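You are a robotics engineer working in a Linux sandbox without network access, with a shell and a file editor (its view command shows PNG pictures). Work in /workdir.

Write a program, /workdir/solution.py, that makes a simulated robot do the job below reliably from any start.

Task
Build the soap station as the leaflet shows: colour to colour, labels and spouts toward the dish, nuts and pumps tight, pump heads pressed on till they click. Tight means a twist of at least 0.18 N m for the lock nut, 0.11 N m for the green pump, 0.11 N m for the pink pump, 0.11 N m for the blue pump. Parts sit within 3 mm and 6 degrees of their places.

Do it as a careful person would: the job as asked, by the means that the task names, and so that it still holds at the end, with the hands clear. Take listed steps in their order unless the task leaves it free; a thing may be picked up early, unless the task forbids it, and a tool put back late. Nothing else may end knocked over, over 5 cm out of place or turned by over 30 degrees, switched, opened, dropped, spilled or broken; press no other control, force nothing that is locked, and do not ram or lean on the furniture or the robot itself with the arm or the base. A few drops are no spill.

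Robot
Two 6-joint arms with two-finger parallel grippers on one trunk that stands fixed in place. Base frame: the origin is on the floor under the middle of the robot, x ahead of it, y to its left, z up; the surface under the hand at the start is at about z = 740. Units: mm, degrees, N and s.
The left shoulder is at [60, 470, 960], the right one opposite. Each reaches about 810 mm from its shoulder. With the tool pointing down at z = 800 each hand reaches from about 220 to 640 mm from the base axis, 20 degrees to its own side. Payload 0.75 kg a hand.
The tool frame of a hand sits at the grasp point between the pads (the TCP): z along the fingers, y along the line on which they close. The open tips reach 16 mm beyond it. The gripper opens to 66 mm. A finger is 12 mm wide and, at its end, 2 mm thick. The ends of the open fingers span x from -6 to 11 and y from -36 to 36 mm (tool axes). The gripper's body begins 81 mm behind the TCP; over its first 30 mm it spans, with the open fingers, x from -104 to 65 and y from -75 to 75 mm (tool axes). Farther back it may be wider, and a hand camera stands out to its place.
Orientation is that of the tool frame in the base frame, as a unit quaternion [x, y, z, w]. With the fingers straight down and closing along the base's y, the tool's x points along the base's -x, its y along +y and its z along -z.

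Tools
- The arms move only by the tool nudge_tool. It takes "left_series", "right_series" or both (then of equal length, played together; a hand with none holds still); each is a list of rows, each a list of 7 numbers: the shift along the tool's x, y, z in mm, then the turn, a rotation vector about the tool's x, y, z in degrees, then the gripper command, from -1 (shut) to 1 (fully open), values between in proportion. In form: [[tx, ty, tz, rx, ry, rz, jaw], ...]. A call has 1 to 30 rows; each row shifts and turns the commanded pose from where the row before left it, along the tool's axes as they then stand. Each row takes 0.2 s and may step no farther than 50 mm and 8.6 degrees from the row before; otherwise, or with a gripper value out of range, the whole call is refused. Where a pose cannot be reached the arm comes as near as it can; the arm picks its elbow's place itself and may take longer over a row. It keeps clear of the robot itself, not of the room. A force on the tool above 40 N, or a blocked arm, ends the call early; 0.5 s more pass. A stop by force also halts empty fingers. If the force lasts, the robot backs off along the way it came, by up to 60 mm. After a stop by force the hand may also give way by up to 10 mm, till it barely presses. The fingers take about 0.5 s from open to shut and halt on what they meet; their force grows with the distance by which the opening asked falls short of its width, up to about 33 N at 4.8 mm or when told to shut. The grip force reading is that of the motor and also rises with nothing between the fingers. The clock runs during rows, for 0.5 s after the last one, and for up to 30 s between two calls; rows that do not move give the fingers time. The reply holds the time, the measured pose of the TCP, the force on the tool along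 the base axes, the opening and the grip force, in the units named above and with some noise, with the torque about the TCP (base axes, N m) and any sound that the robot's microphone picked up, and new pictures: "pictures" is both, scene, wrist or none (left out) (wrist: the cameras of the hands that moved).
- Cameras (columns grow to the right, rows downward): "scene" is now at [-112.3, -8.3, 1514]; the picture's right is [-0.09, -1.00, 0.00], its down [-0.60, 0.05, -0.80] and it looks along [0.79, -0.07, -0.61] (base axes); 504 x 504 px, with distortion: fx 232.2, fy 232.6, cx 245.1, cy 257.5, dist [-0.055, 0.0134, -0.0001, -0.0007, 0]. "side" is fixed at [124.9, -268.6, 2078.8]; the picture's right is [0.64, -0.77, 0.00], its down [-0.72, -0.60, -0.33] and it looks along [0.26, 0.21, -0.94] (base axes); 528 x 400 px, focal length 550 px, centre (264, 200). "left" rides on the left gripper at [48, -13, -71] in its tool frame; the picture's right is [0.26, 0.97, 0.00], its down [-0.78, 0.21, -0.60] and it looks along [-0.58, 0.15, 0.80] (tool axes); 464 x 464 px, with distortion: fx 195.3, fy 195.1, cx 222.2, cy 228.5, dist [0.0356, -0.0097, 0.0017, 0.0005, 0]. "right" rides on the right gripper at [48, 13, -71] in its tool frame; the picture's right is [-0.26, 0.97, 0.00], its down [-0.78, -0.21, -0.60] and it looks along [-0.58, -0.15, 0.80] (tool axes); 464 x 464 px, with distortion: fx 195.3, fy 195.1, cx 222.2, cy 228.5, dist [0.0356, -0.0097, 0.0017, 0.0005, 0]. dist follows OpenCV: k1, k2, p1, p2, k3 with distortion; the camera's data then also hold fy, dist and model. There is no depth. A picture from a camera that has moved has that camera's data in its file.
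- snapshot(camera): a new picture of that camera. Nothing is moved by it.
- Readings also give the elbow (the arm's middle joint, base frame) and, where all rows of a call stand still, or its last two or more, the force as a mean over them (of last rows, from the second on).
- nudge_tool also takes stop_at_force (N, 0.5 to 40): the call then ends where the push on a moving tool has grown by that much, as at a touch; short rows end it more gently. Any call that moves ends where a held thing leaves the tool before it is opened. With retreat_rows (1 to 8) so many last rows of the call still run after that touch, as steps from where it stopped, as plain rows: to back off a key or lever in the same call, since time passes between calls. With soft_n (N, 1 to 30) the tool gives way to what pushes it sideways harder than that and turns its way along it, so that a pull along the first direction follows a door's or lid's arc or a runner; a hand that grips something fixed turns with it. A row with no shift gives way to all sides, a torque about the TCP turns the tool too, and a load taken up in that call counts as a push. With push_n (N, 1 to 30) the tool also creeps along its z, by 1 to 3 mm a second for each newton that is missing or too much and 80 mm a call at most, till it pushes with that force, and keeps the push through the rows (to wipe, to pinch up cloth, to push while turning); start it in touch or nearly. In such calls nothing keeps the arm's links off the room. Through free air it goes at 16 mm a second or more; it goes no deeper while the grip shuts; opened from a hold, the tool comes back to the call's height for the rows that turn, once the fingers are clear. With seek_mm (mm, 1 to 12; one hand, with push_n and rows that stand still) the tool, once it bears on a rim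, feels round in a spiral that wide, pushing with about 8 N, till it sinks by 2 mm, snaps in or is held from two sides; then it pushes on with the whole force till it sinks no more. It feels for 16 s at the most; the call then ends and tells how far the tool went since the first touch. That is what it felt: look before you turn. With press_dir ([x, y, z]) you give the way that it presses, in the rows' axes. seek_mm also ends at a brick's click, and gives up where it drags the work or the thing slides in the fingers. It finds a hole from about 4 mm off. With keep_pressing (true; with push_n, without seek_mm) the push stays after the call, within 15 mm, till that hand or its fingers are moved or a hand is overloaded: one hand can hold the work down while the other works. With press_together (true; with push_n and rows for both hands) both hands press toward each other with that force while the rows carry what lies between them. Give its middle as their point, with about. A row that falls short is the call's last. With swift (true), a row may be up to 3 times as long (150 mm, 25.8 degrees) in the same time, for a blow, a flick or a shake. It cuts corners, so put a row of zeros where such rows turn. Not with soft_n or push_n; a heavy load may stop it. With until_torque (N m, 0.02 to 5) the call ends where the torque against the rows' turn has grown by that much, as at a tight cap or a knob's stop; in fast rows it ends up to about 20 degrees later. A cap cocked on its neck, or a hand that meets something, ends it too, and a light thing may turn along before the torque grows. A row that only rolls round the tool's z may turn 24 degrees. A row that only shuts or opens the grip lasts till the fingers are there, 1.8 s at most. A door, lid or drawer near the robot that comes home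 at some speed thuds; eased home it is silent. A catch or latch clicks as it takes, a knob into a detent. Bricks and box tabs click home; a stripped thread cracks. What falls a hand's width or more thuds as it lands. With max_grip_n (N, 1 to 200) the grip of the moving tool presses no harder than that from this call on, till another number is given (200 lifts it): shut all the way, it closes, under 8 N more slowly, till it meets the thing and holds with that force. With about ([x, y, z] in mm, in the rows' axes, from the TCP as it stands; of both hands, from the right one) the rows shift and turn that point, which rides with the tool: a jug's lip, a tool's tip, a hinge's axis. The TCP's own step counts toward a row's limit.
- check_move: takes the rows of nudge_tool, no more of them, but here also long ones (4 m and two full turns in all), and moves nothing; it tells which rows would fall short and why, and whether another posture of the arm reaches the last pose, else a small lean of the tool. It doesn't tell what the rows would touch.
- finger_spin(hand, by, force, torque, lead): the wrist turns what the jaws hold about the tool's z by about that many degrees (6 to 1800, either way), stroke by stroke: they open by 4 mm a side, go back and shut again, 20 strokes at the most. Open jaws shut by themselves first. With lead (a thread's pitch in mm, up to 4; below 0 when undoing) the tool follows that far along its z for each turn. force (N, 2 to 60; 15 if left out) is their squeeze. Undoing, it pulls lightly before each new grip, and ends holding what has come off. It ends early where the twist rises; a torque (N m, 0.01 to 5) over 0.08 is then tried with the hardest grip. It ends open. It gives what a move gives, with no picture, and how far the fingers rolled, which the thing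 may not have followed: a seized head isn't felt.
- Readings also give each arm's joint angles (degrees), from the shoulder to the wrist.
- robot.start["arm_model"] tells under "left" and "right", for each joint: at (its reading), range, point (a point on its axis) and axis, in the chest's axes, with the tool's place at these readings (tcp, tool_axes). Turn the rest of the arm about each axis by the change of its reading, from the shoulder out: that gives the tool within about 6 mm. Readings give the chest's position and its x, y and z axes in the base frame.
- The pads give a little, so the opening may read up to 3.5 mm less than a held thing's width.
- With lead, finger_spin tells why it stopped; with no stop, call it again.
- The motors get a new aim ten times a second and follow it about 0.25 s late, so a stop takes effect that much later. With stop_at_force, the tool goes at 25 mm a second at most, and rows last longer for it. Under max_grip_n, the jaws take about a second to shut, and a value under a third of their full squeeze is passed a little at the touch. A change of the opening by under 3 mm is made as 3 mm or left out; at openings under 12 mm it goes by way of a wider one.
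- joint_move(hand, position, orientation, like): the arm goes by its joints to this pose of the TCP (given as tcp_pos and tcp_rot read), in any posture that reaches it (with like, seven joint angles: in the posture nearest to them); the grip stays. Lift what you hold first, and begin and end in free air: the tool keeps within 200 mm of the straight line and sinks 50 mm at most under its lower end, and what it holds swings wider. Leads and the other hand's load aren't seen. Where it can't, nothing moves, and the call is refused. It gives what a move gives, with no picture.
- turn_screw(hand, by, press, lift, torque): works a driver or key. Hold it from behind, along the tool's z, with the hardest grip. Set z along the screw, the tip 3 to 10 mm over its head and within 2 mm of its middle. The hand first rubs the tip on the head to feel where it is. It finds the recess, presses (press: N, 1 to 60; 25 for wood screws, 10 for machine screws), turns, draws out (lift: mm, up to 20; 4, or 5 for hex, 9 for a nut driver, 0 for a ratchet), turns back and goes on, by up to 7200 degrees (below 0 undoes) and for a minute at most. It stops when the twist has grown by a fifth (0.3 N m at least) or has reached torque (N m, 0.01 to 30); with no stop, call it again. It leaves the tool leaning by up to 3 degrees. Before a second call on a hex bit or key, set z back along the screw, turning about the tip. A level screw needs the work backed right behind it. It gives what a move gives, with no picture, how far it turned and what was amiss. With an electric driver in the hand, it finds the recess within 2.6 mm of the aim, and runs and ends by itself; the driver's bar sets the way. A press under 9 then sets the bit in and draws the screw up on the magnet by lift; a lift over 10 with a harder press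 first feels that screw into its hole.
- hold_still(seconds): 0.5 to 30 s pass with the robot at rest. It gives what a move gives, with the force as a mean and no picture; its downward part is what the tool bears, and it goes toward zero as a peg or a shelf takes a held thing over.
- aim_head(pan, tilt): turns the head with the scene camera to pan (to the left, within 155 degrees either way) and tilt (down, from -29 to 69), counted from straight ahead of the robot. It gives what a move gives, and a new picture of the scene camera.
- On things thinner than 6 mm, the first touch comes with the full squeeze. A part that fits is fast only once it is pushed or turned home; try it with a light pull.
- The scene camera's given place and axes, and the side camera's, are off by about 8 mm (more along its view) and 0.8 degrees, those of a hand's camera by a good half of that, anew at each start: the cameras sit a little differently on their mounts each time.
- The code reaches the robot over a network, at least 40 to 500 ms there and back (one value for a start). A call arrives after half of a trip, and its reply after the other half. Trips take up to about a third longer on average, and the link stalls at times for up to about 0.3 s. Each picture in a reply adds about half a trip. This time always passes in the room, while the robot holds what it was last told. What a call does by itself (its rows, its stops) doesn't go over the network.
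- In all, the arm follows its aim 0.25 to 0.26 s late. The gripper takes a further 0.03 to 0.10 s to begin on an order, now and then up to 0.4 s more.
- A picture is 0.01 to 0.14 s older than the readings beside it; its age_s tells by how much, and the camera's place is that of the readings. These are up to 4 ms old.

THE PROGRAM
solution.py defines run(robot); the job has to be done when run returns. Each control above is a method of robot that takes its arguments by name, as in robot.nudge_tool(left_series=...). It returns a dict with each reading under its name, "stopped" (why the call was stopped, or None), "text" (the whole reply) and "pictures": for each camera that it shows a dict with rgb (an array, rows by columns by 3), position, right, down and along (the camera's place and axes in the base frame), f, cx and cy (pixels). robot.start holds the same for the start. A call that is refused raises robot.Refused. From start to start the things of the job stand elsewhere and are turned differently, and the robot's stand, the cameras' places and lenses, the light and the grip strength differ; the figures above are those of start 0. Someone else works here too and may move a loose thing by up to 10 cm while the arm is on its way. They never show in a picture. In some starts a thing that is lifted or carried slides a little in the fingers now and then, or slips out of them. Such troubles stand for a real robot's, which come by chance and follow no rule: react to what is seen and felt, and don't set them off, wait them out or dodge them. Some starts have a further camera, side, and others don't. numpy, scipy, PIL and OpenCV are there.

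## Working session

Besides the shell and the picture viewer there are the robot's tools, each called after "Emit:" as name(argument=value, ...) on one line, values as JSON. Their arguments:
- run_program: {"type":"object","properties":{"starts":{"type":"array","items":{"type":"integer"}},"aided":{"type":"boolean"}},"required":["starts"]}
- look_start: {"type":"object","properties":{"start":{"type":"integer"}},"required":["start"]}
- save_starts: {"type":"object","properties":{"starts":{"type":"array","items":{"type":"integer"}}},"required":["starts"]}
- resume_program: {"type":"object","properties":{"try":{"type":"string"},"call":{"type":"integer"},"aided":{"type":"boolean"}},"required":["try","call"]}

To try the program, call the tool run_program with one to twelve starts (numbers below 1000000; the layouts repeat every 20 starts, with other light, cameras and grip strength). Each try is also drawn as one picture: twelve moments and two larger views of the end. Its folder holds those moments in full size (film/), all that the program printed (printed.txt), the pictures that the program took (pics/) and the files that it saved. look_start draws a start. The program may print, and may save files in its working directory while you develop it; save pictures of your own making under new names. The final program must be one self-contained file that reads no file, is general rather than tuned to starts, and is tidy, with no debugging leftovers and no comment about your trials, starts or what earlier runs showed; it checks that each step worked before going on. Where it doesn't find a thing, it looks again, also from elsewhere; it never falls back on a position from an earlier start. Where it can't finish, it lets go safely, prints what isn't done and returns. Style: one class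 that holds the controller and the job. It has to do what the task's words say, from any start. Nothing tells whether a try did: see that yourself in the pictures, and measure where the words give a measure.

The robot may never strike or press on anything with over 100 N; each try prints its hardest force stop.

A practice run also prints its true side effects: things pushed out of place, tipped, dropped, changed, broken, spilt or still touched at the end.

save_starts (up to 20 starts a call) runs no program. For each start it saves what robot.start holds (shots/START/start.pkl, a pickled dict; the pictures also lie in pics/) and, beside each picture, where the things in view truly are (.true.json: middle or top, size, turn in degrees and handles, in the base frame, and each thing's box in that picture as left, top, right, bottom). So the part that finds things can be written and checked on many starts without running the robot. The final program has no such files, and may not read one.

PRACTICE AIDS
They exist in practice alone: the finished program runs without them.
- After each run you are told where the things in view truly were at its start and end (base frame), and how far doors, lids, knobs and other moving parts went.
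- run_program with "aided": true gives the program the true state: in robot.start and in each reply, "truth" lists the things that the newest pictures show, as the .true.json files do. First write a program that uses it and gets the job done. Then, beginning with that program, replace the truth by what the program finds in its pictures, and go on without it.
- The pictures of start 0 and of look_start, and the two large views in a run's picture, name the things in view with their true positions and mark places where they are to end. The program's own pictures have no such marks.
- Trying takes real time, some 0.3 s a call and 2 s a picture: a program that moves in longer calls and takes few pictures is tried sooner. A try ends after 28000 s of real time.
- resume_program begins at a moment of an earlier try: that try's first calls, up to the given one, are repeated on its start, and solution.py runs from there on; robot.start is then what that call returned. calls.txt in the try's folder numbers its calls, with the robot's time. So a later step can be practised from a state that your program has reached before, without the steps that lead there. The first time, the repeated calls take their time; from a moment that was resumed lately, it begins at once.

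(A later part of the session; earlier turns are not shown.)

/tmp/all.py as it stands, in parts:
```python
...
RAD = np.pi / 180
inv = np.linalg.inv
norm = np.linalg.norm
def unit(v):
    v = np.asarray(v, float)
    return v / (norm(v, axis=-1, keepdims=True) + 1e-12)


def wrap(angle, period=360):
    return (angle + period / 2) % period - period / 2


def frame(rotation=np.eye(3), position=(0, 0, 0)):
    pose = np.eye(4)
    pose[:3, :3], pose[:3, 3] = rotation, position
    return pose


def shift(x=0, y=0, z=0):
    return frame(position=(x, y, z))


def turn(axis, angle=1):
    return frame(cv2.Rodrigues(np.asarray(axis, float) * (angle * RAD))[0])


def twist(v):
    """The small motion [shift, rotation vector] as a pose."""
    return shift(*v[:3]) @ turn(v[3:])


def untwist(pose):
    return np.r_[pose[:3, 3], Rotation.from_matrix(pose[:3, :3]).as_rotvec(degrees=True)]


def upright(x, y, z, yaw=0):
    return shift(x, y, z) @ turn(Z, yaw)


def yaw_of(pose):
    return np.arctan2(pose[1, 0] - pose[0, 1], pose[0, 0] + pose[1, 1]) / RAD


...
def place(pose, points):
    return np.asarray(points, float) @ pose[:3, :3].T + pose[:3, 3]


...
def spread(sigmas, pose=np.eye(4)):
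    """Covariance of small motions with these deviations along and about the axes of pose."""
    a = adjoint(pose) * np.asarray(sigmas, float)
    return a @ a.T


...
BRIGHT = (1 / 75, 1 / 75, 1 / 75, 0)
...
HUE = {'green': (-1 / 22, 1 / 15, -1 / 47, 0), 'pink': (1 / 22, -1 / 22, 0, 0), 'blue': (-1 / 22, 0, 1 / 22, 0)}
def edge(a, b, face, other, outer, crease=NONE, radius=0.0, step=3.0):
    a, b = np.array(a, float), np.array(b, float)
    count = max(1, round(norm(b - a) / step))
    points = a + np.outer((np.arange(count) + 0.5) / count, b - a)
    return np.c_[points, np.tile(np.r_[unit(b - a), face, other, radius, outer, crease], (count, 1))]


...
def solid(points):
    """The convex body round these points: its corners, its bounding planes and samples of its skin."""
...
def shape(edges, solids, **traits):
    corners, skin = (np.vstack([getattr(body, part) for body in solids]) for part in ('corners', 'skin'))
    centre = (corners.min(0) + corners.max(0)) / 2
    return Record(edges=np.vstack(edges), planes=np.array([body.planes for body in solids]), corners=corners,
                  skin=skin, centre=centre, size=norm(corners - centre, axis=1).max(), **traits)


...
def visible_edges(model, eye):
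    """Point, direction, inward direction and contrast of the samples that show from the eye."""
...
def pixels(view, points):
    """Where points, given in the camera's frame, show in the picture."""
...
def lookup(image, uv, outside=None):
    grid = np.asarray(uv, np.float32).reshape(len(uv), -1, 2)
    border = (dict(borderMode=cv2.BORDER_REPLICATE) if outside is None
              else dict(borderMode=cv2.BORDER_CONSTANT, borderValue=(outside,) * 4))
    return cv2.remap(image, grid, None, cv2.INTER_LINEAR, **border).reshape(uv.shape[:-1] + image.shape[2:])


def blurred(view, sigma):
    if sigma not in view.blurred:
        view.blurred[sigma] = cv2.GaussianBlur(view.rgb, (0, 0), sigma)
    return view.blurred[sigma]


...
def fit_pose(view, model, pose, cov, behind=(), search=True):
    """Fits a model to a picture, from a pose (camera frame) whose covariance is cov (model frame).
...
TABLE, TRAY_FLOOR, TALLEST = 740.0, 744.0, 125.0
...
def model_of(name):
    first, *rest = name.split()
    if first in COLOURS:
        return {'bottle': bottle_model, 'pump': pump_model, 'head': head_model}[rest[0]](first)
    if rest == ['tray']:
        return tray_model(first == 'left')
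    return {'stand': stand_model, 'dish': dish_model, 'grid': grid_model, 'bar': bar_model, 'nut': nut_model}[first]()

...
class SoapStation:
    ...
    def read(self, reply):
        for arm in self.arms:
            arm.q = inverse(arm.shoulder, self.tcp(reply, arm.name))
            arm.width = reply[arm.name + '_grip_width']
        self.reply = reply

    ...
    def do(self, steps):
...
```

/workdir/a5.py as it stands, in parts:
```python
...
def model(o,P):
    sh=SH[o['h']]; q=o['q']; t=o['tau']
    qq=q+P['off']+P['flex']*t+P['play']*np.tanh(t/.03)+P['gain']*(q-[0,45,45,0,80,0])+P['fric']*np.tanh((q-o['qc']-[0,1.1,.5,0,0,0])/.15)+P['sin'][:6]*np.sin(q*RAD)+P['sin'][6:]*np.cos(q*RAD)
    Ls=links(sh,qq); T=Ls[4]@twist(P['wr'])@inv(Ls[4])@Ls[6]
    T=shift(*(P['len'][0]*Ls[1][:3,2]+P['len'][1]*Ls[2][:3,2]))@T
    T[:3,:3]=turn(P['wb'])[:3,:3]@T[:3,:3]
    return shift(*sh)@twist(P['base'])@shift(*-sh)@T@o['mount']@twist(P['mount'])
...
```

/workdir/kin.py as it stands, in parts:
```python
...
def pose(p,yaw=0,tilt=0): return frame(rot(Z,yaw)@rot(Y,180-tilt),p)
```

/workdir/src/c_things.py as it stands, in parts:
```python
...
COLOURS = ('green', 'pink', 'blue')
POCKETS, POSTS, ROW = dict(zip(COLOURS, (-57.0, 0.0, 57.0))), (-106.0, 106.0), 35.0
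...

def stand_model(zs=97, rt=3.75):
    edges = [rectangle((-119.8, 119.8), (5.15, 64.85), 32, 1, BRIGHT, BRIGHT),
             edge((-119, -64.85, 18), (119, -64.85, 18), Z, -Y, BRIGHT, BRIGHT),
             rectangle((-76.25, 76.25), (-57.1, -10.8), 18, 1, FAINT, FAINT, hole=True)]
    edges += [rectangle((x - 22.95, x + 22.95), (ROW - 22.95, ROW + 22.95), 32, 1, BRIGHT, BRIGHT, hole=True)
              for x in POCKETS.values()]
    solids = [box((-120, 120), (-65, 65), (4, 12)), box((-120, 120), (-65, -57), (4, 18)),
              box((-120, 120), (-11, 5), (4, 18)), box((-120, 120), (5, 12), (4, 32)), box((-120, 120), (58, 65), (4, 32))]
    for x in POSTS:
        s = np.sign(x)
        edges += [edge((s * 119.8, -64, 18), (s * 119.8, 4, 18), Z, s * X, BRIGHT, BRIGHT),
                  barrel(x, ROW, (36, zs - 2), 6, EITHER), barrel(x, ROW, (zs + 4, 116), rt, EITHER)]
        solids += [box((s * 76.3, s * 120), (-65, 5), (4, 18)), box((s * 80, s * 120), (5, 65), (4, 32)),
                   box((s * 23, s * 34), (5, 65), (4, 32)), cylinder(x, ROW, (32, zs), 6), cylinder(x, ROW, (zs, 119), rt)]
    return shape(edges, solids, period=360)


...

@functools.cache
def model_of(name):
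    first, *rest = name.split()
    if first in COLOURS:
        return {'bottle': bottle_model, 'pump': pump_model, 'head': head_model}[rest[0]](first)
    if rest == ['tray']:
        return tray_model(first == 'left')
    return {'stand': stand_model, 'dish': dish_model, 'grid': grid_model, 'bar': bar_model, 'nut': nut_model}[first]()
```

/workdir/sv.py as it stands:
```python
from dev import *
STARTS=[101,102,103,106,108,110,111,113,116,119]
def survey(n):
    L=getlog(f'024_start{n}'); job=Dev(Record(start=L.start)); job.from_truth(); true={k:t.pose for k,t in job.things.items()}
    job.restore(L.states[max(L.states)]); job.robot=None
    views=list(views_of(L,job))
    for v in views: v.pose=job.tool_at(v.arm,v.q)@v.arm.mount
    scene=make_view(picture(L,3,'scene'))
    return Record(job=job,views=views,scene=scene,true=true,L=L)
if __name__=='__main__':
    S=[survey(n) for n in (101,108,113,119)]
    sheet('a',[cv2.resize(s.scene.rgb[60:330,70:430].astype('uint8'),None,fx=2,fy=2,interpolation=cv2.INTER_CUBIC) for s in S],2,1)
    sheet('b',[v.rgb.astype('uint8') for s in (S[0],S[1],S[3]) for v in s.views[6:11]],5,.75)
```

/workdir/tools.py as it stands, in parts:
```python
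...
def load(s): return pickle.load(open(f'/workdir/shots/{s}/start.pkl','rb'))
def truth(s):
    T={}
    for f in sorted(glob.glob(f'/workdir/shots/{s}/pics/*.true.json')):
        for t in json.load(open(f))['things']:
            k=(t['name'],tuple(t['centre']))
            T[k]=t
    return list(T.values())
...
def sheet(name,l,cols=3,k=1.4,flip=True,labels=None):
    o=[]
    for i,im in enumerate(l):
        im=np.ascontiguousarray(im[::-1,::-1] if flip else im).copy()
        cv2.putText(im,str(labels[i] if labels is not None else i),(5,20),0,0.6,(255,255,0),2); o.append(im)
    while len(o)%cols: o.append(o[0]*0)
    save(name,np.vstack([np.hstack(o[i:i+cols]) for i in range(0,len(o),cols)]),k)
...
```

```bash
cd /workdir && cat dev.py build.py tr.sh tools.py; ls runs; ls runs/024_start101; ls shots/0
```

```text
import glob
open('/tmp/all.py','w').write('\n'.join(open(_f).read() for _f in sorted(glob.glob('/workdir/src/[a-z]_*.py')))); exec(compile(open('/tmp/all.py').read(),'/tmp/all.py','exec'))
import pickle, json, time
from tools import load, truth, save, sheet, zoom, pic
np.set_printoptions(precision=2,suppress=True,linewidth=200)
SH={'left':np.array([60,470,960.]),'right':np.array([60,-470,960.])}
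def tcp(r,h): return frame(Rotation.from_quat(r[h+'_tcp_rot']).as_matrix(),r[h+'_tcp_pos'])
def draw(view,items,k=3,crop=True,behind=(),size=None):
    S=[project_edges(view,m,p,behind) for m,p in items]; S=[s for s in S if s is not None]
    im=cv2.resize(view.rgb.clip(0,255).astype('uint8'),None,fx=k,fy=k,interpolation=cv2.INTER_CUBIC)
    for s in S:
        o,pl=find_edges(view,s,2)
        for (u,v),a,b in zip(s.uv,o,pl):
            cv2.circle(im,(int((u+.5)*k),int((v+.5)*k)),1,(0,255,255) if b>.2 and abs(a)<1 else (255,0,0),-1)
    if crop and S:
        uv=np.vstack([s.uv for s in S]); c=(uv.min(0)+uv.max(0))/2; r=(uv.max(0)-uv.min(0)).max()/2+12
        im=cv2.getRectSubPix(im,(int(2*r*k),int(2*r*k)),tuple(float(x) for x in (c*k).round()))
    if size: im=cv2.resize(im,(size,size),interpolation=cv2.INTER_AREA if im.shape[0]>size else cv2.INTER_CUBIC)
    return im
def darkmask(view):
    m=(blurred(view,1).max(2)<62).astype('uint8'); m=cv2.morphologyEx(m,cv2.MORPH_OPEN,np.ones((7,7)))
    view.covered=cv2.dilate(m,np.ones((9,9))).astype('float32')
from scipy.optimize import least_squares
from scipy.spatial import cKDTree
import inspect
def refine_dims(fn,names,obs,rounds=3,fixed={},bias=True):
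    """obs: list of [view,pose,cov,behind]; poses are refitted (prior: the given pose), dims updated"""
    g={k:p.default for k,p in inspect.signature(fn).parameters.items()}; g.update(fixed)
    for it in range(rounds):
        M=fn(**g); Ms=[fn(**{**g,k:g[k]+.002}) for k in names]
        n=len(names)+1; H=np.eye(n)*.05; b=np.zeros(n); rms=[]
        if not bias: H[-1,-1]=1e9
        for v,T,cov,beh in obs:
            f=fit_pose(v,M,T,cov,beh,search=False); s=project_edges(v,M,f.pose,beh)
            if s is None: continue
            o,pl=find_edges(v,s,2.5); w=2*s.weight*pl/(1+(o/.9)**2)**2
            A=np.einsum('ni,nij->nj',s.normal,s.motion); B=[]
            for m in Ms:
                P=visible_edges(m,inv(f.pose)[:3,3])[0]; d,i=cKDTree(P).query(s.points)
                B.append(np.where(d<.02,np.einsum('nj,nj->n',A[:,:3],P[i]-s.points)/.002,0))
            B=np.array(B+[(s.cue[:,3]==0)*np.sign(s.cue[:,:3].sum(1).round(3))]).T
            Pi=inv(cov+1e-8*np.eye(6)); away=untwist(inv(T)@f.pose)
            Haa=inv((A.T*w)@A+Pi); Hab=(A.T*w)@B
            H+=(B.T*w)@B-Hab.T@Haa@Hab; b+=B.T@(w*o)-Hab.T@Haa@(A.T@(w*o)-Pi@away); rms.append(np.sqrt((w*o*o).sum()/w.sum()))
        d=np.linalg.solve(H,b); sd=np.sqrt(np.diag(inv(H)))
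        for k,x in zip(names,d): g[k]+=x
        print(' '.join('%s=%.2f(%.2f)'%(k,g[k],e) for k,e in zip(names,sd)),'bias %.2f'%d[-1],'rms %.2f'%np.mean(rms))
    return g
def getlog(run):
    L=Record(**pickle.load(open(f'/workdir/runs/{run}/log.pkl','rb'))); L.run=run; return L
def picture(L,call,cam):
    p=dict(L.calls[call-1][2]['pictures'][cam]); k=sum(1 for c in L.calls[call:] if isinstance(c[2],dict) and cam in c[2]['pictures']); f=sorted(glob.glob(f'/workdir/runs/{L.run}/pics/*_{cam}.png'))[-1-k]
    p['rgb']=cv2.imread(f)[...,::-1]; assert p['rgb'].sum()==p['sum'],f
    return p
def fitview(L,f):
    v=make_view(picture(L,f['call'],f['arm'])); v.arm=Record(width=f['width'],mount=f['mount']); SoapStation.cover(None,v); v.pose=f['cam']; return v
def others(f,name):
    return [(model_of(n),inv(f['cam'])@p) for n,p in f['world'].items() if n!=name]
def show(run,calls,name='a',cols=3,k=1.4,only=None):
    L=getlog(run); ims=[]
    for c in calls:
        F=[f for f in L.fits if f['call']==c]
        if not F:
            cam=list(L.calls[c-1][2]['pictures'])[0]; ims.append(cv2.resize(picture(L,c,cam)['rgb'].copy(),(int(464*k),)*2)); continue
        v=fitview(L,F[-1]); im=cv2.resize(v.rgb.clip(0,255).astype('uint8'),None,fx=k,fy=k,interpolation=cv2.INTER_CUBIC)
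        for f in {f['name']:f for f in F}.values():
            if f['name']=='fingers' or only is not None and f['name'] not in only: continue
            s=project_edges(v,model_of(f['name']),f['pose'],others(f,f['name']))
            if s is None: continue
            o,pl=find_edges(v,s,2)
            for (u,w),a,b in zip(s.uv,o,pl): cv2.circle(im,(int((u+.5)*k),int((w+.5)*k)),1 if k>1.3 else 0,((0,255,255) if f['good'] else (255,255,0)) if b>.2 and abs(a)<1 else (255,0,0),-1)
        cv2.drawContours(im,cv2.findContours(cv2.resize((v.covered>.5).astype('uint8'),im.shape[:2]),0,1)[0],-1,(160,120,0),1)
        ims.append(im)
    sheet(name,ims,cols,1,True,calls)

exec(compile(open('/workdir/dev_tail.py').read(),'dev_tail.py','exec'))
def offline(run,cls=None):
    L=getlog(run); job=(cls or Dev)(Record(start=L.start)); return L,job
def views_of(L,job,first=0,last=9999):
    for i,(n,a,r) in enumerate(L.calls):
        if not isinstance(r,dict) or not first<=i+1<=last or 'time_s' not in r: continue
        job.read(r)
        for arm in job.arms:
            if arm.name in r['pictures']:
                v=make_view(picture(L,i+1,arm.name)); v.arm=arm; v.q=arm.q; v.call=i+1; v.width=arm.width; job.cover(v)
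                job.renew(job.jitter,(.2,.2,.2,.08,.08,.08)); job.loosen(arm.slot[:6],.015); yield v
"""build.py final | build.py EXP.py [RUN CALL]"""
import sys,glob,pickle,zlib,base64
src='\n\n'.join(open(f).read() if not open(f).read().startswith('    ') else '\0'+open(f).read() for f in sorted(glob.glob('/workdir/src/[a-z]_*.py'))).replace('\n\n\0','\n')
if sys.argv[1]!='final':
    state=''
    if len(sys.argv)>2:
        state=base64.b64encode(zlib.compress(pickle.load(open(f'runs/{sys.argv[2]}/log.pkl','rb'))['states'][int(sys.argv[3])])).decode()
    src+=open('/workdir/dev_tail.py').read()+'\n\nSTATE = %r\nBASE = %d\n\n'%(state,int(sys.argv[3]) if state else 0)+open(sys.argv[1]).read()
compile(src,'solution.py','exec'); open('/workdir/solution.py','w').write(src); print(len(src.split('\n')),'lines')
#!/bin/bash
# tr.sh RUN [from-call] : trace without good fits
awk -v n=${2:-0} '$1+0>=n || $1!~/^[0-9]+$/' /workdir/runs/$1/trace.txt | grep -v "fit .* ok" | cut -c1-${3:-150} | sed 's/  */ /g'
import pickle, json, glob, numpy as np, cv2
def load(s): return pickle.load(open(f'/workdir/shots/{s}/start.pkl','rb'))
def truth(s):
    T={}
    for f in sorted(glob.glob(f'/workdir/shots/{s}/pics/*.true.json')):
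        for t in json.load(open(f))['things']:
            k=(t['name'],tuple(t['centre']))
            T[k]=t
    return list(T.values())
def save(name,rgb,k=1):
    im=cv2.resize(rgb,None,fx=k,fy=k,interpolation=cv2.INTER_CUBIC) if k!=1 else rgb
    cv2.imwrite('/workdir/v/'+name+'.png',im[...,::-1] if im.ndim==3 else im)
def rays(p,uv):
    uv=np.asarray(uv,float).reshape(-1,1,2)
    K=np.array([[p['f'],0,p['cx']],[0,p.get('fy',p['f']),p['cy']],[0,0,1]])
    n=cv2.undistortPoints(uv,K,np.asarray(p.get('dist',np.zeros(5)),float)).reshape(-1,2)
    return n[:,:1]*p['right']+n[:,1:]*p['down']+p['along']
def onz(p,uv,z):
    r=rays(p,uv); return p['position']+r*((z-p['position'][2])/r[:,2:])
def sheet(name,l,cols=3,k=1.4,flip=True,labels=None):
    o=[]
    for i,im in enumerate(l):
        im=np.ascontiguousarray(im[::-1,::-1] if flip else im).copy()
        cv2.putText(im,str(labels[i] if labels is not None else i),(5,20),0,0.6,(255,255,0),2); o.append(im)
    while len(o)%cols: o.append(o[0]*0)
    save(name,np.vstack([np.hstack(o[i:i+cols]) for i in range(0,len(o),cols)]),k)
def zoom(name,rgb,x0,y0,x1,y1,k=5,grid=20,ret=False):
    c=cv2.resize(rgb[y0:y1,x0:x1],None,fx=k,fy=k,interpolation=cv2.INTER_CUBIC)
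    if grid:
      for x in range((x0//grid+1)*grid,x1,grid):
        X=int((x-x0+.5)*k); cv2.line(c,(X,0),(X,8),(255,255,0)); cv2.putText(c,str(x),(X-12,20),0,.4,(255,255,0))
      for y in range((y0//grid+1)*grid,y1,grid):
        Y=int((y-y0+.5)*k); cv2.line(c,(0,Y),(8,Y),(255,255,0)); cv2.putText(c,str(y),(10,Y+4),0,.4,(255,255,0))
    if ret: return c
    save(name,c)
def pic(r): return list(r['pictures'].values())[0]
002_start19
003_start0
004_start12
005_start10
005_start24
005_start49
006_start34
006_start41
006_start9
007_start12
007_start24
008_start10
008_start12
008_start4
009_start12
010_start14
011_start14
012_start14
012_start34
013_start14
014_start14
015_start14
016_start14
017_start14
018_start14
019_start14
020_start14
021_start14
022_start14
023_start14
024_start101
024_start102
024_start103
024_start106
024_start108
024_start110
024_start111
024_start113
024_start116
024_start119
calls.txt
film
film.png
log.pkl
pics
printed.txt
solution.py
trace.txt
pics
start.pkl
```

```bash
cd /workdir && cat > t16.py <<'EOF'
from sv import *
def ortho(view,z,x0,x1,y0,y1,mm=2.0,img=None):
    xs,ys=np.arange(x1,x0,-mm),np.arange(y1,y0,-mm)
    P=np.stack([*np.meshgrid(xs,ys,indexing='ij'),np.full((len(xs),len(ys)),z)],-1)
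    return lookup(view.rgb if img is None else img,pixels(view,place(inv(view.pose),P)),0)
ims=[]
for n in STARTS:
    s=survey(n); print(n,s.scene.pose[:3,3],s.scene.matrix[0,0],s.scene.rgb.shape, [ (t['name'],t['centre'],t['yaw'],t.get('size')) for t in s.L.start['truth'] if 'leaflet' in t['name']])
    ims.append(ortho(s.scene,755,150,900,-500,650,2.5).astype('uint8'))
sheet('a',ims[:9],3,1,False,STARTS)
EOF
python t16.py
```

```text
101 [-123.6    7.2 1494. ] 238.3 (504, 504, 3) []
102 [-123.8    7.5 1493.9] 212.1 (504, 504, 3) []
103 [-123.7    7.4 1494. ] 257.2 (504, 504, 3) []
106 [-123.7    7.4 1493.9] 245.1 (504, 504, 3) []
108 [-123.5    7.2 1494.1] 232.4 (504, 504, 3) []
110 [-122.4    7.5 1492.5] 227.0 (504, 504, 3) []
111 [-123.5    7.2 1494.2] 228.4 (504, 504, 3) []
113 [-123.6    7.3 1494.1] 278.4 (504, 504, 3) []
116 [-123.5    7.4 1494.2] 286.9 (504, 504, 3) []
119 [-123.5    7.4 1494.3] 205.8 (504, 504, 3) []
```

View /workdir/v/a.png

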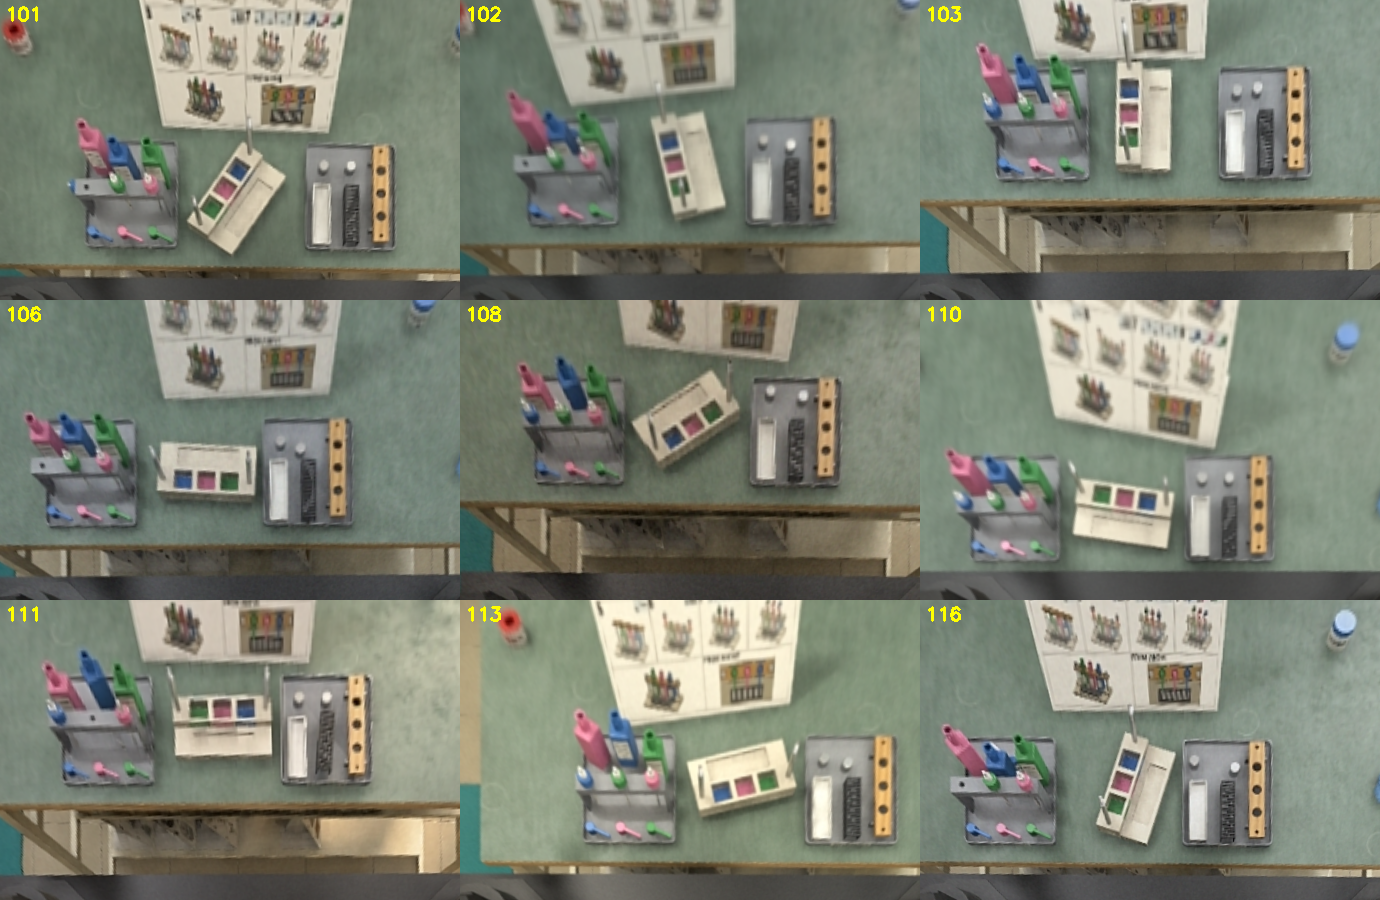

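```bash
cd /workdir && cat > src/b_xsearch.py <<'EOF'
# ---------------------------------------------------------------- finding a thing anywhere


def edge_field(views, grid, z, cue):
    """The edges that the views show at height z, as complex numbers over a grid; of twice the angle where either contrast will do."""
    total, count = 0, 0
    for view in views:
        points = place(inv(view.pose), np.dstack([grid, np.full(grid.shape[:2], z)]))
        uv = pixels(view, points)
        free = (1 - lookup(view.covered, uv, 1)) * (points[..., 2] > 10)
        down, across = np.gradient(lookup(blurred(view, 1.0), uv) @ np.float32(cue[:3]))
        slope = down + 1j * across
        total = total + free * slope / (np.abs(slope) + 0.3) * (slope / (np.abs(slope) + 1e-6) if cue[3] else 1)
        count = count + free
    return (total / np.maximum(count, 0.6 * len(views))).astype(np.complex64)


def likely_poses(views, model, rest, centre, radius, cell, count):
    """The poses, like rest but turned and within radius of centre, where a model's outline from above shows best."""
    points, _, inward, cues = visible_edges(model, place(inv(rest), 5000 * Z))
    points, inward = place(rest, points), unit((inward @ rest[:3, :3].T)[:, :2]) @ (1, 1j)
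    pick = slice(None, None, len(points) // 70 + 1)
    spots, levels, inward, cues = points[pick, :2] @ (1, 1j) / cell, (points[pick, 2] / 3).round() * 3, inward[pick], cues[pick]
    inner, margin = int(radius / cell), int(np.abs(spots).max()) + 2
    steps = cell * np.arange(-inner - margin, inner + margin + 1)
    grid = np.dstack(np.meshgrid(centre[0] + steps, centre[1] + steps, indexing='ij'))
    field = functools.cache(lambda z, cue: edge_field(views, grid, z, cue))
    period = model.period if rest[2, 2] > 0.9 else 360
    yaws = np.linspace(0, period, int(period * RAD * margin / 2.5) + 1, endpoint=False)
    scores = np.zeros((len(yaws), 2 * inner + 1, 2 * inner + 1), np.float32)
    for score, spin in zip(scores, np.exp(1j * yaws * RAD)):
        for spot, z, normal, cue in zip(spots * spin, levels, inward * spin, cues):
            i, j = margin + round(spot.real), margin + round(spot.imag)
            part = field(z, tuple(cue))[i:i + len(score), j:j + len(score)]
            score += (part * np.complex64(normal ** -(1 + cue[3]))).real
    poses = []
    for _ in range(count):
        k, i, j = np.unravel_index(scores.argmax(), scores.shape)
        poses.append(upright(*grid[margin + i, margin + j], 0, yaws[k]) @ rest)
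        scores[np.abs(wrap(yaws - yaws[k], period or 360)) < 25, max(i - 2, 0):i + 3, max(j - 2, 0):j + 3] = -np.inf
    return poses


def fit_views(views, model, pose, sigmas, others):
    """Fits a model to several pictures at once; tells the pose, and the share and number of outline samples found."""
    cov, jitter = spread(sigmas, frame(pose[:3, :3].T)), spread((0.7, 0.7, 0.7, 0.3, 0.3, 0.3))
    start, doubt = pose, cov
    for _ in range(2):
        info, pull, fits = inv(cov), -inv(cov) @ untwist(inv(start) @ pose), []
        for view in views:
            camera = inv(view.pose)
            fit = fit_pose(view, model, camera @ pose, doubt + jitter, [(other, camera @ at) for other, at in others], False)
            trust = inv(np.eye(6) + fit.info @ jitter)
            info, pull = info + trust @ fit.info, pull + trust @ (fit.info @ untwist(inv(camera @ pose) @ fit.pose) + fit.pull)
            fits.append(fit)
        pose, doubt = pose @ twist(np.linalg.solve(info, pull)), inv(info)
    count = sum(fit.count for fit in fits)
    return Record(pose=pose, count=count, share=count / (sum(fit.count / (fit.share + 1e-9) for fit in fits) + 30))
EOF
cat > t17.py <<'EOF'
from sv import *
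import sys
for n in STARTS:
    s=survey(n); t0=time.process_time(); out=[]
    for name in ('stand','left tray','right tray'):
        M=model_of(name)
        P=likely_poses([s.scene],M,shift(z=TABLE),(480,0),520,4,5)
        F=[fit_views([s.scene],M,p,(5,5,2,.5,.5,3),[]) for p in P]
        print(n,name,' | '.join('%4d %4d %4d %.2f %3d'%(*(f.pose-s.true[name])[:2,3],wrap(yaw_of(f.pose)-yaw_of(s.true[name]),M.period),f.share,f.count) for f in F))
    print('cpu %.1f'%(time.process_time()-t0))
EOF
python t17.py; python - <<'EOF'
from tools import *
for k in range(20):
    print(k,[(t['centre'],t['yaw'],t['size'],t['foot_top_z']) for t in truth(k) if 'leaflet' in t['name']])
EOF
```

```text
101 stand   -9   -2    0 0.79 156 |  -12 -253   33 0.34  66 |   30   54  179 0.56 107 |   -4 -253   33 0.32  62 |  -16   87  179 0.37  74
101 left tray  -65 -564   89 0.40  40 |  -79 -637  -89 0.37  38 |  -74 -427   90 0.40  45 |  -78 -530  -90 0.48  50 |  -79 -564   90 0.39  40
101 right tray  -30   16    0 0.36  18 |  282  147   -8 0.30  15 |  -27   16    0 0.36  18 |  -29    1    0 0.38  19 |  -17    1    0 0.36  18
cpu 1.4
102 stand    1   -2    0 0.67 109 |  -28 -226  -13 0.25  43 |   -7   -2 -179 0.41  66 |  -14   66 -179 0.49  81 |    9    1 -179 0.38  61
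102 left tray  -57 -570   90 0.45  40 |  -64 -504  -89 0.41  37 |  -66 -431   89 0.36  35 |  -54 -643  -89 0.42  37 |  -58 -643  -90 0.43  38
102 right tray  -14   13    0 0.33  15 |   33  214   13 0.13   6 |   12  302   13 0.22  12 |    3   14    0 0.35  16 |  359  254    0 0.30  14
cpu 1.4
103 stand   18   18    1 0.72 128 |   20   19    1 0.73 129 |   -1 -247    2 0.30  54 |   15   18    1 0.72 127 |   -4 -247    2 0.31  57
103 left tray  -59 -625  -89 0.38  36 |  -59 -446  -89 0.34  34 |  -61 -552   90 0.44  41 |  -49 -552   90 0.37  34 |    1 -552   90 0.38  34
103 right tray    7   28    0 0.33  16 |   12   28    0 0.35  17 |   10   13    0 0.36  17 |   45  272    0 0.31  17 |   24   14    0 0.38  18
cpu 1.3
106 stand   -2    3    0 0.69 135 |  -72    6 -179 0.43  89 |    6    3 -179 0.35  67 |  -18 -215  -86 0.27  50 |  -73  -51 -177 0.30  63
106 left tray  -63 -565   90 0.43  43 |  -68 -426   91 0.41  44 |  -67 -503  -91 0.42  46 |  -78 -638  -89 0.47  47 |  -41 -565   90 0.47  45
106 right tray  -17   25    0 0.41  24 |   -2   24    0 0.43  25 |   66  270  -89 0.33  18 |   -2    8    0 0.38  18 |  -16    9    0 0.36  18
cpu 1.3
108 stand  -39 -257 -123 0.32  54 |  -33 -258 -123 0.32  53 |  -57  -55  179 0.45  80 |  -74 -104   -2 0.29  52 |  -86   -7 -178 0.33  59
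108 left tray  -86 -580   89 0.45  41 |  -66 -580   89 0.41  36 |  -32 -581   88 0.44  37 |  -44 -581   88 0.43  37 |  -78 -653  -90 0.40  36
108 right tray  -19  -11    0 0.34  16 |   -1  -12    0 0.36  17 |  -16   -2    3 0.24  11 |   -1    2    0 0.35  16 |  -54  -11    0 0.28  13
cpu 1.3
110 stand    9   -2    0 0.76 149 |   76  -13  179 0.62 117 |   67  -70 -179 0.38  73 |   84   43 -179 0.38  70 |   14 -235   99 0.25  47
110 left tray -121 -262  171 0.39  42 |  -41 -640  -90 0.45  46 |  -41 -567   89 0.47  47 |  618 -466  164 0.25  17 | -123 -273  171 0.39  43
110 right tray   59  254  -11 0.27  13 |  314  146   78 0.26  11 |   12   29   -8 0.30  18 |  296  148   78 0.15   7 |   62  264  -11 0.23  11
cpu 1.3
111 stand    4    8    0 0.72 126 |   23    7  179 0.52  88 |   76   10 -179 0.64 107 |   -4    6 -178 0.46  80 | -227 -382  178 0.14  28
111 left tray  -62 -559   90 0.45  39 |  -15 -558   90 0.41  34 |  -74 -559   90 0.44  38 |  -73 -420   92 0.45  43 |  -80 -632  -89 0.42  37
111 right tray   58  261  -89 0.38  19 |   58  281   89 0.31  16 |   57  256   88 0.36  18 |    4   11    0 0.36  16 |  -12   11    0 0.34  16
cpu 1.3
113 stand  -41 -242 -105 0.30  66 |    3    0    0 0.70 158 |   13    3  179 0.38  84 |  -64  -16  179 0.44 104 |  404  -49  -98 0.35  55
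113 left tray  -65 -633  -89 0.39  46 |  -46 -293   13 0.47  57 |  -73 -560   90 0.44  51 |  -42 -310   13 0.48  58 |  -49 -281   13 0.45  54
113 right tray   85  275  -81 0.27  14 |   82  295  -81 0.31  18 |   -8   10    0 0.41  22 |    3   10    0 0.43  23 |   77  337  -81 0.34  20
cpu 1.3
116 stand   -1    3    0 0.78 173 |   20   70  179 0.54 117 |  -20 -192   16 0.26  59 |  -56   20    0 0.49 114 |  -20 -246 -163 0.29  65
116 left tray  -65 -500  -90 0.50  63 |  -64 -427   89 0.52  66 |  -14 -376   72 0.43  48 |  -64 -563   89 0.39  46 |  -69 -498   88 0.49  62
116 right tray  -20   11    0 0.43  23 |  -20   27    0 0.38  25 |   -9   11    0 0.45  24 |  336  136    0 0.33  18 |   -9   27    0 0.40  26
cpu 1.3
119 stand  -12   -7    0 0.69 113 |   -3  -76 -179 0.54  89 |   -4   -7  179 0.41  67 |  -41 -237  168 0.30  51 | -233 -547  -97 0.20  42
119 left tray  -62 -573   82 0.42  38 |  -44 -575   82 0.43  39 |  -76 -645  -96 0.40  37 |  -58 -436   85 0.38  38 |  -54 -647  -96 0.43  39
119 right tray  -26   16    0 0.32  15 |  295  161   -1 0.32  15 |   35  218   14 0.34  18 |  -22   55    0 0.33  15 |   18  216   14 0.31  17
cpu 1.3
0 []
1 []
2 []
3 []
4 []
5 []
6 []
7 []
8 []
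9 []
10 []
11 []
12 []
13 []
14 []
15 []
16 []
17 []
18 []
19 []
```

```bash
cd /workdir && cat > t18.py <<'EOF'
from sv import *
import pickle
S=[survey(n) for n in STARTS]
pickle.dump([(n,s.scene,s.true) for n,s in zip(STARTS,S)],open('/tmp/scenes.pkl','wb'))
ims=[]
for n,s in zip(STARTS,S):
    v=s.scene; xs,ys=np.arange(200,900,4.),np.arange(-560,660,4.)
    P=np.stack([*np.meshgrid(xs,ys,indexing='ij'),np.full((len(xs),len(ys)),755)],-1)
    plan=np.log(lookup(blurred(v,.7),pixels(v,place(inv(v.pose),P)))+10)
    table=np.median(plan[50:130].reshape(-1,3),0); d=plan-table; lum=d.mean(2); ch=norm(d-lum[...,None],axis=2)
    print(n,np.exp(table)-10)
    ims.append(np.dstack([np.clip(ch/.15,0,1),np.clip(lum/.4,0,1),np.clip(ch/.6,0,1)**2])[::-1,::-1]*255)
sheet('a',[i.astype('uint8') for i in ims],4,1.1,False,STARTS)
EOF
python t18.py; grep -h -o '"name": "[^"]*"' shots/*/pics/*.true.json | sort | uniq -c
```

```text
101 [119.98 129.3  112.39]
102 [116.46 124.91 113.49]
103 [125.92 140.15 127.88]
106 [113.68 128.49 118.43]
108 [107.89 113.67  98.  ]
110 [133.4  147.3  130.54]
111 [127.33 135.84 124.16]
113 [145.95 154.65 129.44]
116 [132.71 139.95 130.13]
119 [132.98 141.64 126.52]
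     80 "name": "blue pump bottle"
     80 "name": "blue pump head"
     80 "name": "blue pump"
     80 "name": "drip dish"
     80 "name": "drip grid"
     80 "name": "green pump bottle"
     80 "name": "green pump head"
     80 "name": "green pump"
     80 "name": "lock bar"
    160 "name": "lock nut"
     80 "name": "pink pump bottle"
     80 "name": "pink pump head"
     80 "name": "pink pump"
     68 "name": "pump bottle tray"
     12 "name": "soap stand tray"
     80 "name": "soap station stand"
```

View /workdir/v/a.png

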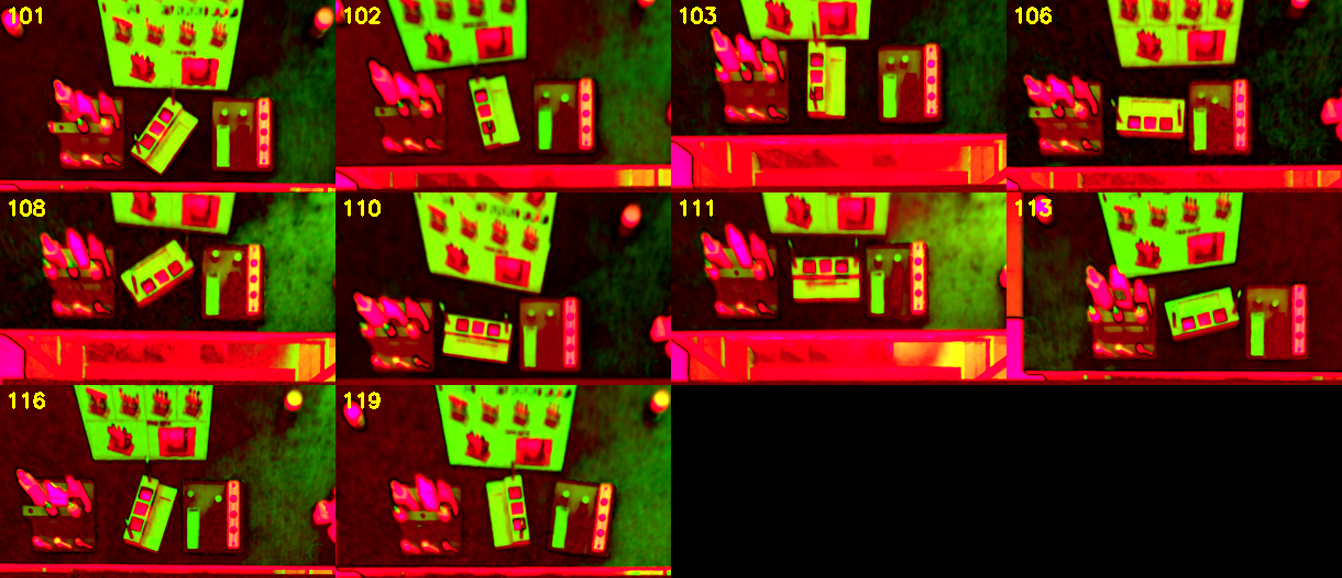

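```bash
cd /workdir && cat > t19.py <<'EOF'
from dev import *
S=pickle.load(open('/tmp/scenes.pkl','rb'))
ims=[]
for n,v,true in S:
    lum=blurred(v,.7).mean(2)
    xs,ys=np.arange(400,720,4.),np.arange(-560,660,4.)
    P=np.stack([*np.meshgrid(xs,ys,indexing='ij'),np.full((len(xs),len(ys)),755)],-1)
    t=np.median(lookup(lum,pixels(v,place(inv(v.pose),P))))
    m=(lum>1.22*t).astype('uint8'); m=cv2.morphologyEx(m,cv2.MORPH_OPEN,np.ones((2,2)))
    k,lab,st,c=cv2.connectedComponentsWithStats(m)
    u=pixels(v,place(inv(v.pose),true['left tray'][:3,3][None]+(270,-250,80)))[0]
    sub=lab[int(u[1])-12:int(u[1])+12,int(u[0])-12:int(u[0])+12]; L=np.bincount(sub[sub>0]).argmax()
    cn=max(cv2.findContours((lab==L).astype('uint8'),0,1)[0],key=len); q=cv2.approxPolyDP(cv2.convexHull(cn),6,True)[:,0].astype(float)
    im=v.rgb.astype('uint8').copy(); c0=q.mean(0)
    ims.append(cv2.resize(cv2.getRectSubPix(im,(200,150),tuple(c0)),None,fx=2,fy=2,interpolation=cv2.INTER_CUBIC))
    if len(q)!=4: print(n,len(q)); continue
    q=q[np.argsort(q[:,1])]; top=q[:2][np.argsort(q[:2,0])]; bot=q[2:][np.argsort(q[2:,0])]
    def res(p):
        T=upright(p[0],p[1],740,p[2])@turn(Y,p[3]); C=place(T,[(0,p[4]/2,p[5]),(0,-p[4]/2,p[5]),(0,p[4]/2,0),(0,-p[4]/2,0)])
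        return (pixels(v,place(inv(v.pose),C))-np.vstack([top,bot])).ravel()
    r=least_squares(res,[700,0,0,20,420,280]); print(n,r.x,np.abs(r.fun).max().round(1),'tray x',true['left tray'][0,3])
sheet('a',ims[:6],3,1,False,[s[0] for s in S])
EOF
python t19.py
```

```text
101 [591.56  33.11  -1.29  33.47 420.29 298.03] 0.2 tray x 426.0
102 7
103 [772.47 149.13   0.22  28.36 427.57 305.84] 0.4 tray x 576.0
106 [676.4   29.41   2.02  24.87 410.52 292.83] 0.3 tray x 476.0
108 7
110 [583.72 111.65 -10.81  29.56 406.67 292.7 ] 0.2 tray x 376.0
111 [763.16  83.3   -0.04  27.02 415.   296.45] 0.7 tray x 576.0
113 [638.89  37.47   5.41  29.63 427.03 297.83] 0.9 tray x 426.0
116 [639.01 108.59   0.3   28.03 411.01 294.15] 0.3 tray x 426.0
119 [609.05  28.38  -1.93  27.4  406.89 297.78] 1.5 tray x 426.0
```

View /workdir/v/a.png

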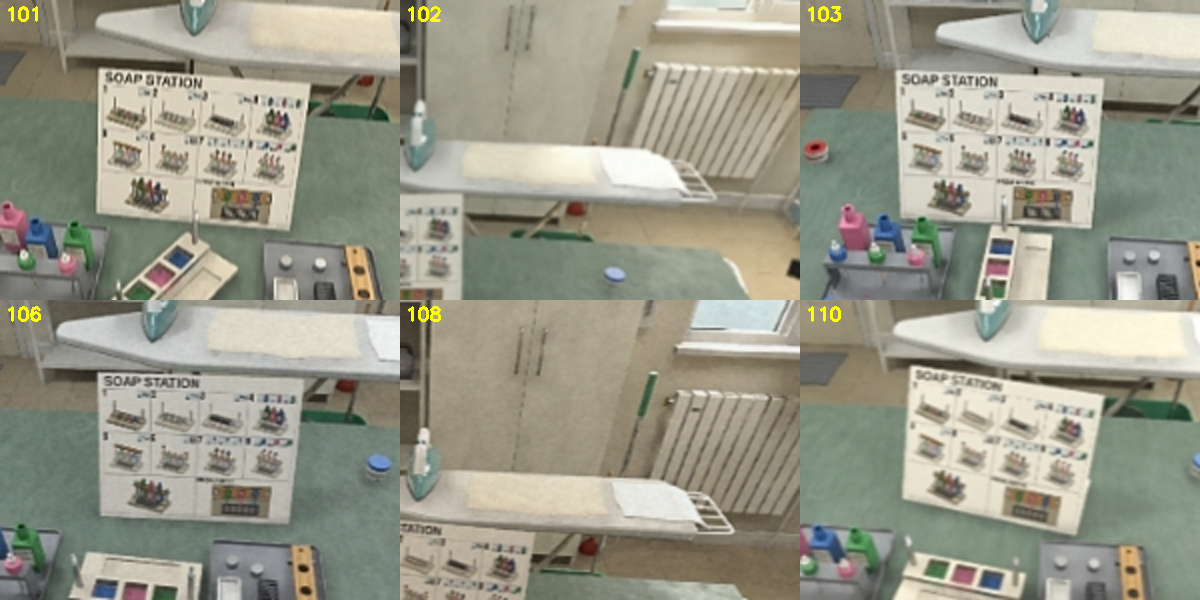

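```bash
cd /workdir && python - <<'EOF'
import re
p='src/c_things.py'; s=open(p).read()
s=s.replace('''@functools.cache
def model_of''','''def leaflet_model():
    up, face = np.array([(0.445, 0, 0.896), (-0.896, 0, 0.445)])
    a, b, c, d = outline = np.array([-210 * Y, 210 * Y, 210 * Y + 297 * up, -210 * Y + 297 * up])
    sides = ((a, b, -up), (b, (b + c) / 2, Y), (a, (a + d) / 2, -Y))
    return shape([edge(start, end, face, 0.1 * out - face, BRIGHT, step=8) for start, end, out in sides],
                 [solid([*outline, *outline + X])], period=360)


@functools.cache
def model_of''')
s=s.replace("return {'stand': stand_model, 'dish': dish_model, 'grid': grid_model, 'bar': bar_model, 'nut': nut_model}[first]()",
"return {'stand': stand_model, 'dish': dish_model, 'grid': grid_model, 'bar': bar_model, 'nut': nut_model,\n            'leaflet': leaflet_model}[first]()")
s=s.replace("def stand_model(zs=97, rt=3.75):","def stand_model():").replace("(36, zs - 2)","(36, 95)").replace("(zs + 4, 116), rt","(101, 116), 3.75").replace("(32, zs), 6","(32, 97), 6").replace("(zs, 119), rt","(97, 119), 3.75")
open(p,'w').write(s)
EOF
cat > t17.py <<'EOF'
from dev import *
S=pickle.load(open('/tmp/scenes.pkl','rb'))
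def pockets(v,pose):
    c=lookup(blurred(v,1),pixels(v,place(inv(v.pose)@pose,[(x,ROW,25) for x in POCKETS.values()]))[None])[0]
    return c@np.array([HUE[k][:3] for k in COLOURS]).T
for n,v,true in S:
    t0=time.process_time()
    M=model_of('leaflet')
    P=likely_poses([v],M,shift(z=TABLE),(600,0),450,6,4)
    F=[fit_views([v],M,p,(8,8,1,.5,2,3),[]) for p in P]
    print(n,' | '.join('%4d %4d %4d %.2f %3d'%(*f.pose[:2,3],yaw_of(f.pose),f.share,f.count) for f in F))
    name='stand';M=model_of(name)
    P=likely_poses([v],M,shift(z=TABLE),(480,0),400,4,30)
    F=[fit_views([v],M,p,(5,5,2,.5,.5,3),[]) for p in P]
    k=np.argsort([-f.share for f in F])[:4]
    print('   ',' | '.join('#%d %4d %4d %4d %.2f %3d'%(i,*(F[i].pose-true[name])[:2,3],wrap(yaw_of(F[i].pose)-yaw_of(true[name]),M.period),F[i].share,F[i].count) for i in k),'cpu %.1f'%(time.process_time()-t0),pockets(v,F[k[0]].pose).diagonal())
EOF
python t17.py
```

```text
101  590   36   -2 0.40  20 |  785  283  -79 0.22   9 |  773 -206   80 0.20   8 |  929  311  -79 0.17   7
    #0   -9   -2    0 0.79 156 | #2   30   54  179 0.56 107 | #5   37  -35    0 0.50  94 | #7  -56   29    0 0.47  95 cpu 1.2 [2.84 3.19 2.48]
102  677  173    6 0.37  17 |  674  169    8 0.35  16 |  225 -377    0 0.28  15 |  893  -35   90 0.18   7
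    #0    1   -2    0 0.67 109 | #5    2   -2    0 0.67 109 | #3  -14   66 -179 0.49  81 | #2   -7   -2 -179 0.41  66 cpu 1.1 [1.01 2.39 2.24]
103  772  160    0 0.34  16 |  398   45    0 0.31  16 |  399  -67    0 0.31  16 |  397   77    0 0.32  17
    #1   20   19    1 0.73 129 | #0   18   18    1 0.72 128 | #3   15   18    1 0.72 127 | #16   25   19    1 0.65 113 cpu 1.2 [1.96 2.94 2.6 ]
106  675   35    1 0.40  20 |  298  119    0 0.31  17 |  300 -230    0 0.34  18 |  300 -336    0 0.32  17
    #0   -2    3    0 0.69 135 | #1  -72    6 -179 0.43  89 | #5   -5  -53    0 0.41  80 | #2    6    3 -179 0.35  67 cpu 1.2 [2.29 2.72 3.35]
108  786   34   -6 0.38  18 |  398 -290    0 0.31  16 |  386   90    0 0.27  14 |  387  155    0 0.27  13
    #9    1  -16    0 0.62 106 | #2  -57  -55  179 0.45  80 | #16   44   20    0 0.34  57 | #11    8   -8  179 0.34  58 cpu 1.2 [1.8  2.58 1.66]
110  582  114  -11 0.39  19 |  583  117  -12 0.39  19 |  737 -120   81 0.18   7 |  230 -335    0 0.30  16
    #0    9   -2    0 0.76 149 | #1   76  -13  179 0.62 117 | #14    0  -60    0 0.45  90 | #10   17   53    0 0.43  83 cpu 1.2 [2.92 3.01 2.87]
111  763   87    0 0.38  18 |  395 -273    3 0.21  11 |  386  185    0 0.27  13 |  369 -282 -178 0.07   3
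    #0    4    8    0 0.72 126 | #2   76   10 -179 0.64 107 | #1   23    7  179 0.52  88 | #3   -4    6 -178 0.46  80 cpu 1.2 [2.28 2.57 2.33]
113  627   39    7 0.34  18 |  627   40    7 0.34  18 |  629   29    8 0.34  18 |  793  298  -75 0.22  10
    #1    3    0    0 0.70 158 | #3  -64  -16  179 0.44 104 | #14   -4    0  179 0.41  91 | #2   13    3  179 0.38  84 cpu 1.3 [3.51 3.74 3.39]
116  639  114    0 0.44  23 |  246 -228    0 0.37  22 |  246 -333    0 0.34  20 |  935  402  -75 0.20   8
    #0   -1    3    0 0.78 173 | #1   20   70  179 0.54 117 | #14   52  -13    0 0.50 105 | #3  -56   20    0 0.49 114 cpu 1.3 [2.65 3.08 3.2 ]
119  611   43   -3 0.29  13 |  791 -200   80 0.17   7 |  212 -421    0 0.30  15 |  774 -197   80 0.18   7
    #0  -12   -7    0 0.69 113 | #12  -14   -8    0 0.66 110 | #1   -3  -76 -179 0.54  89 | #2   -4   -7  179 0.41  67 cpu 1.2 [2.72 2.7  2.07]
```

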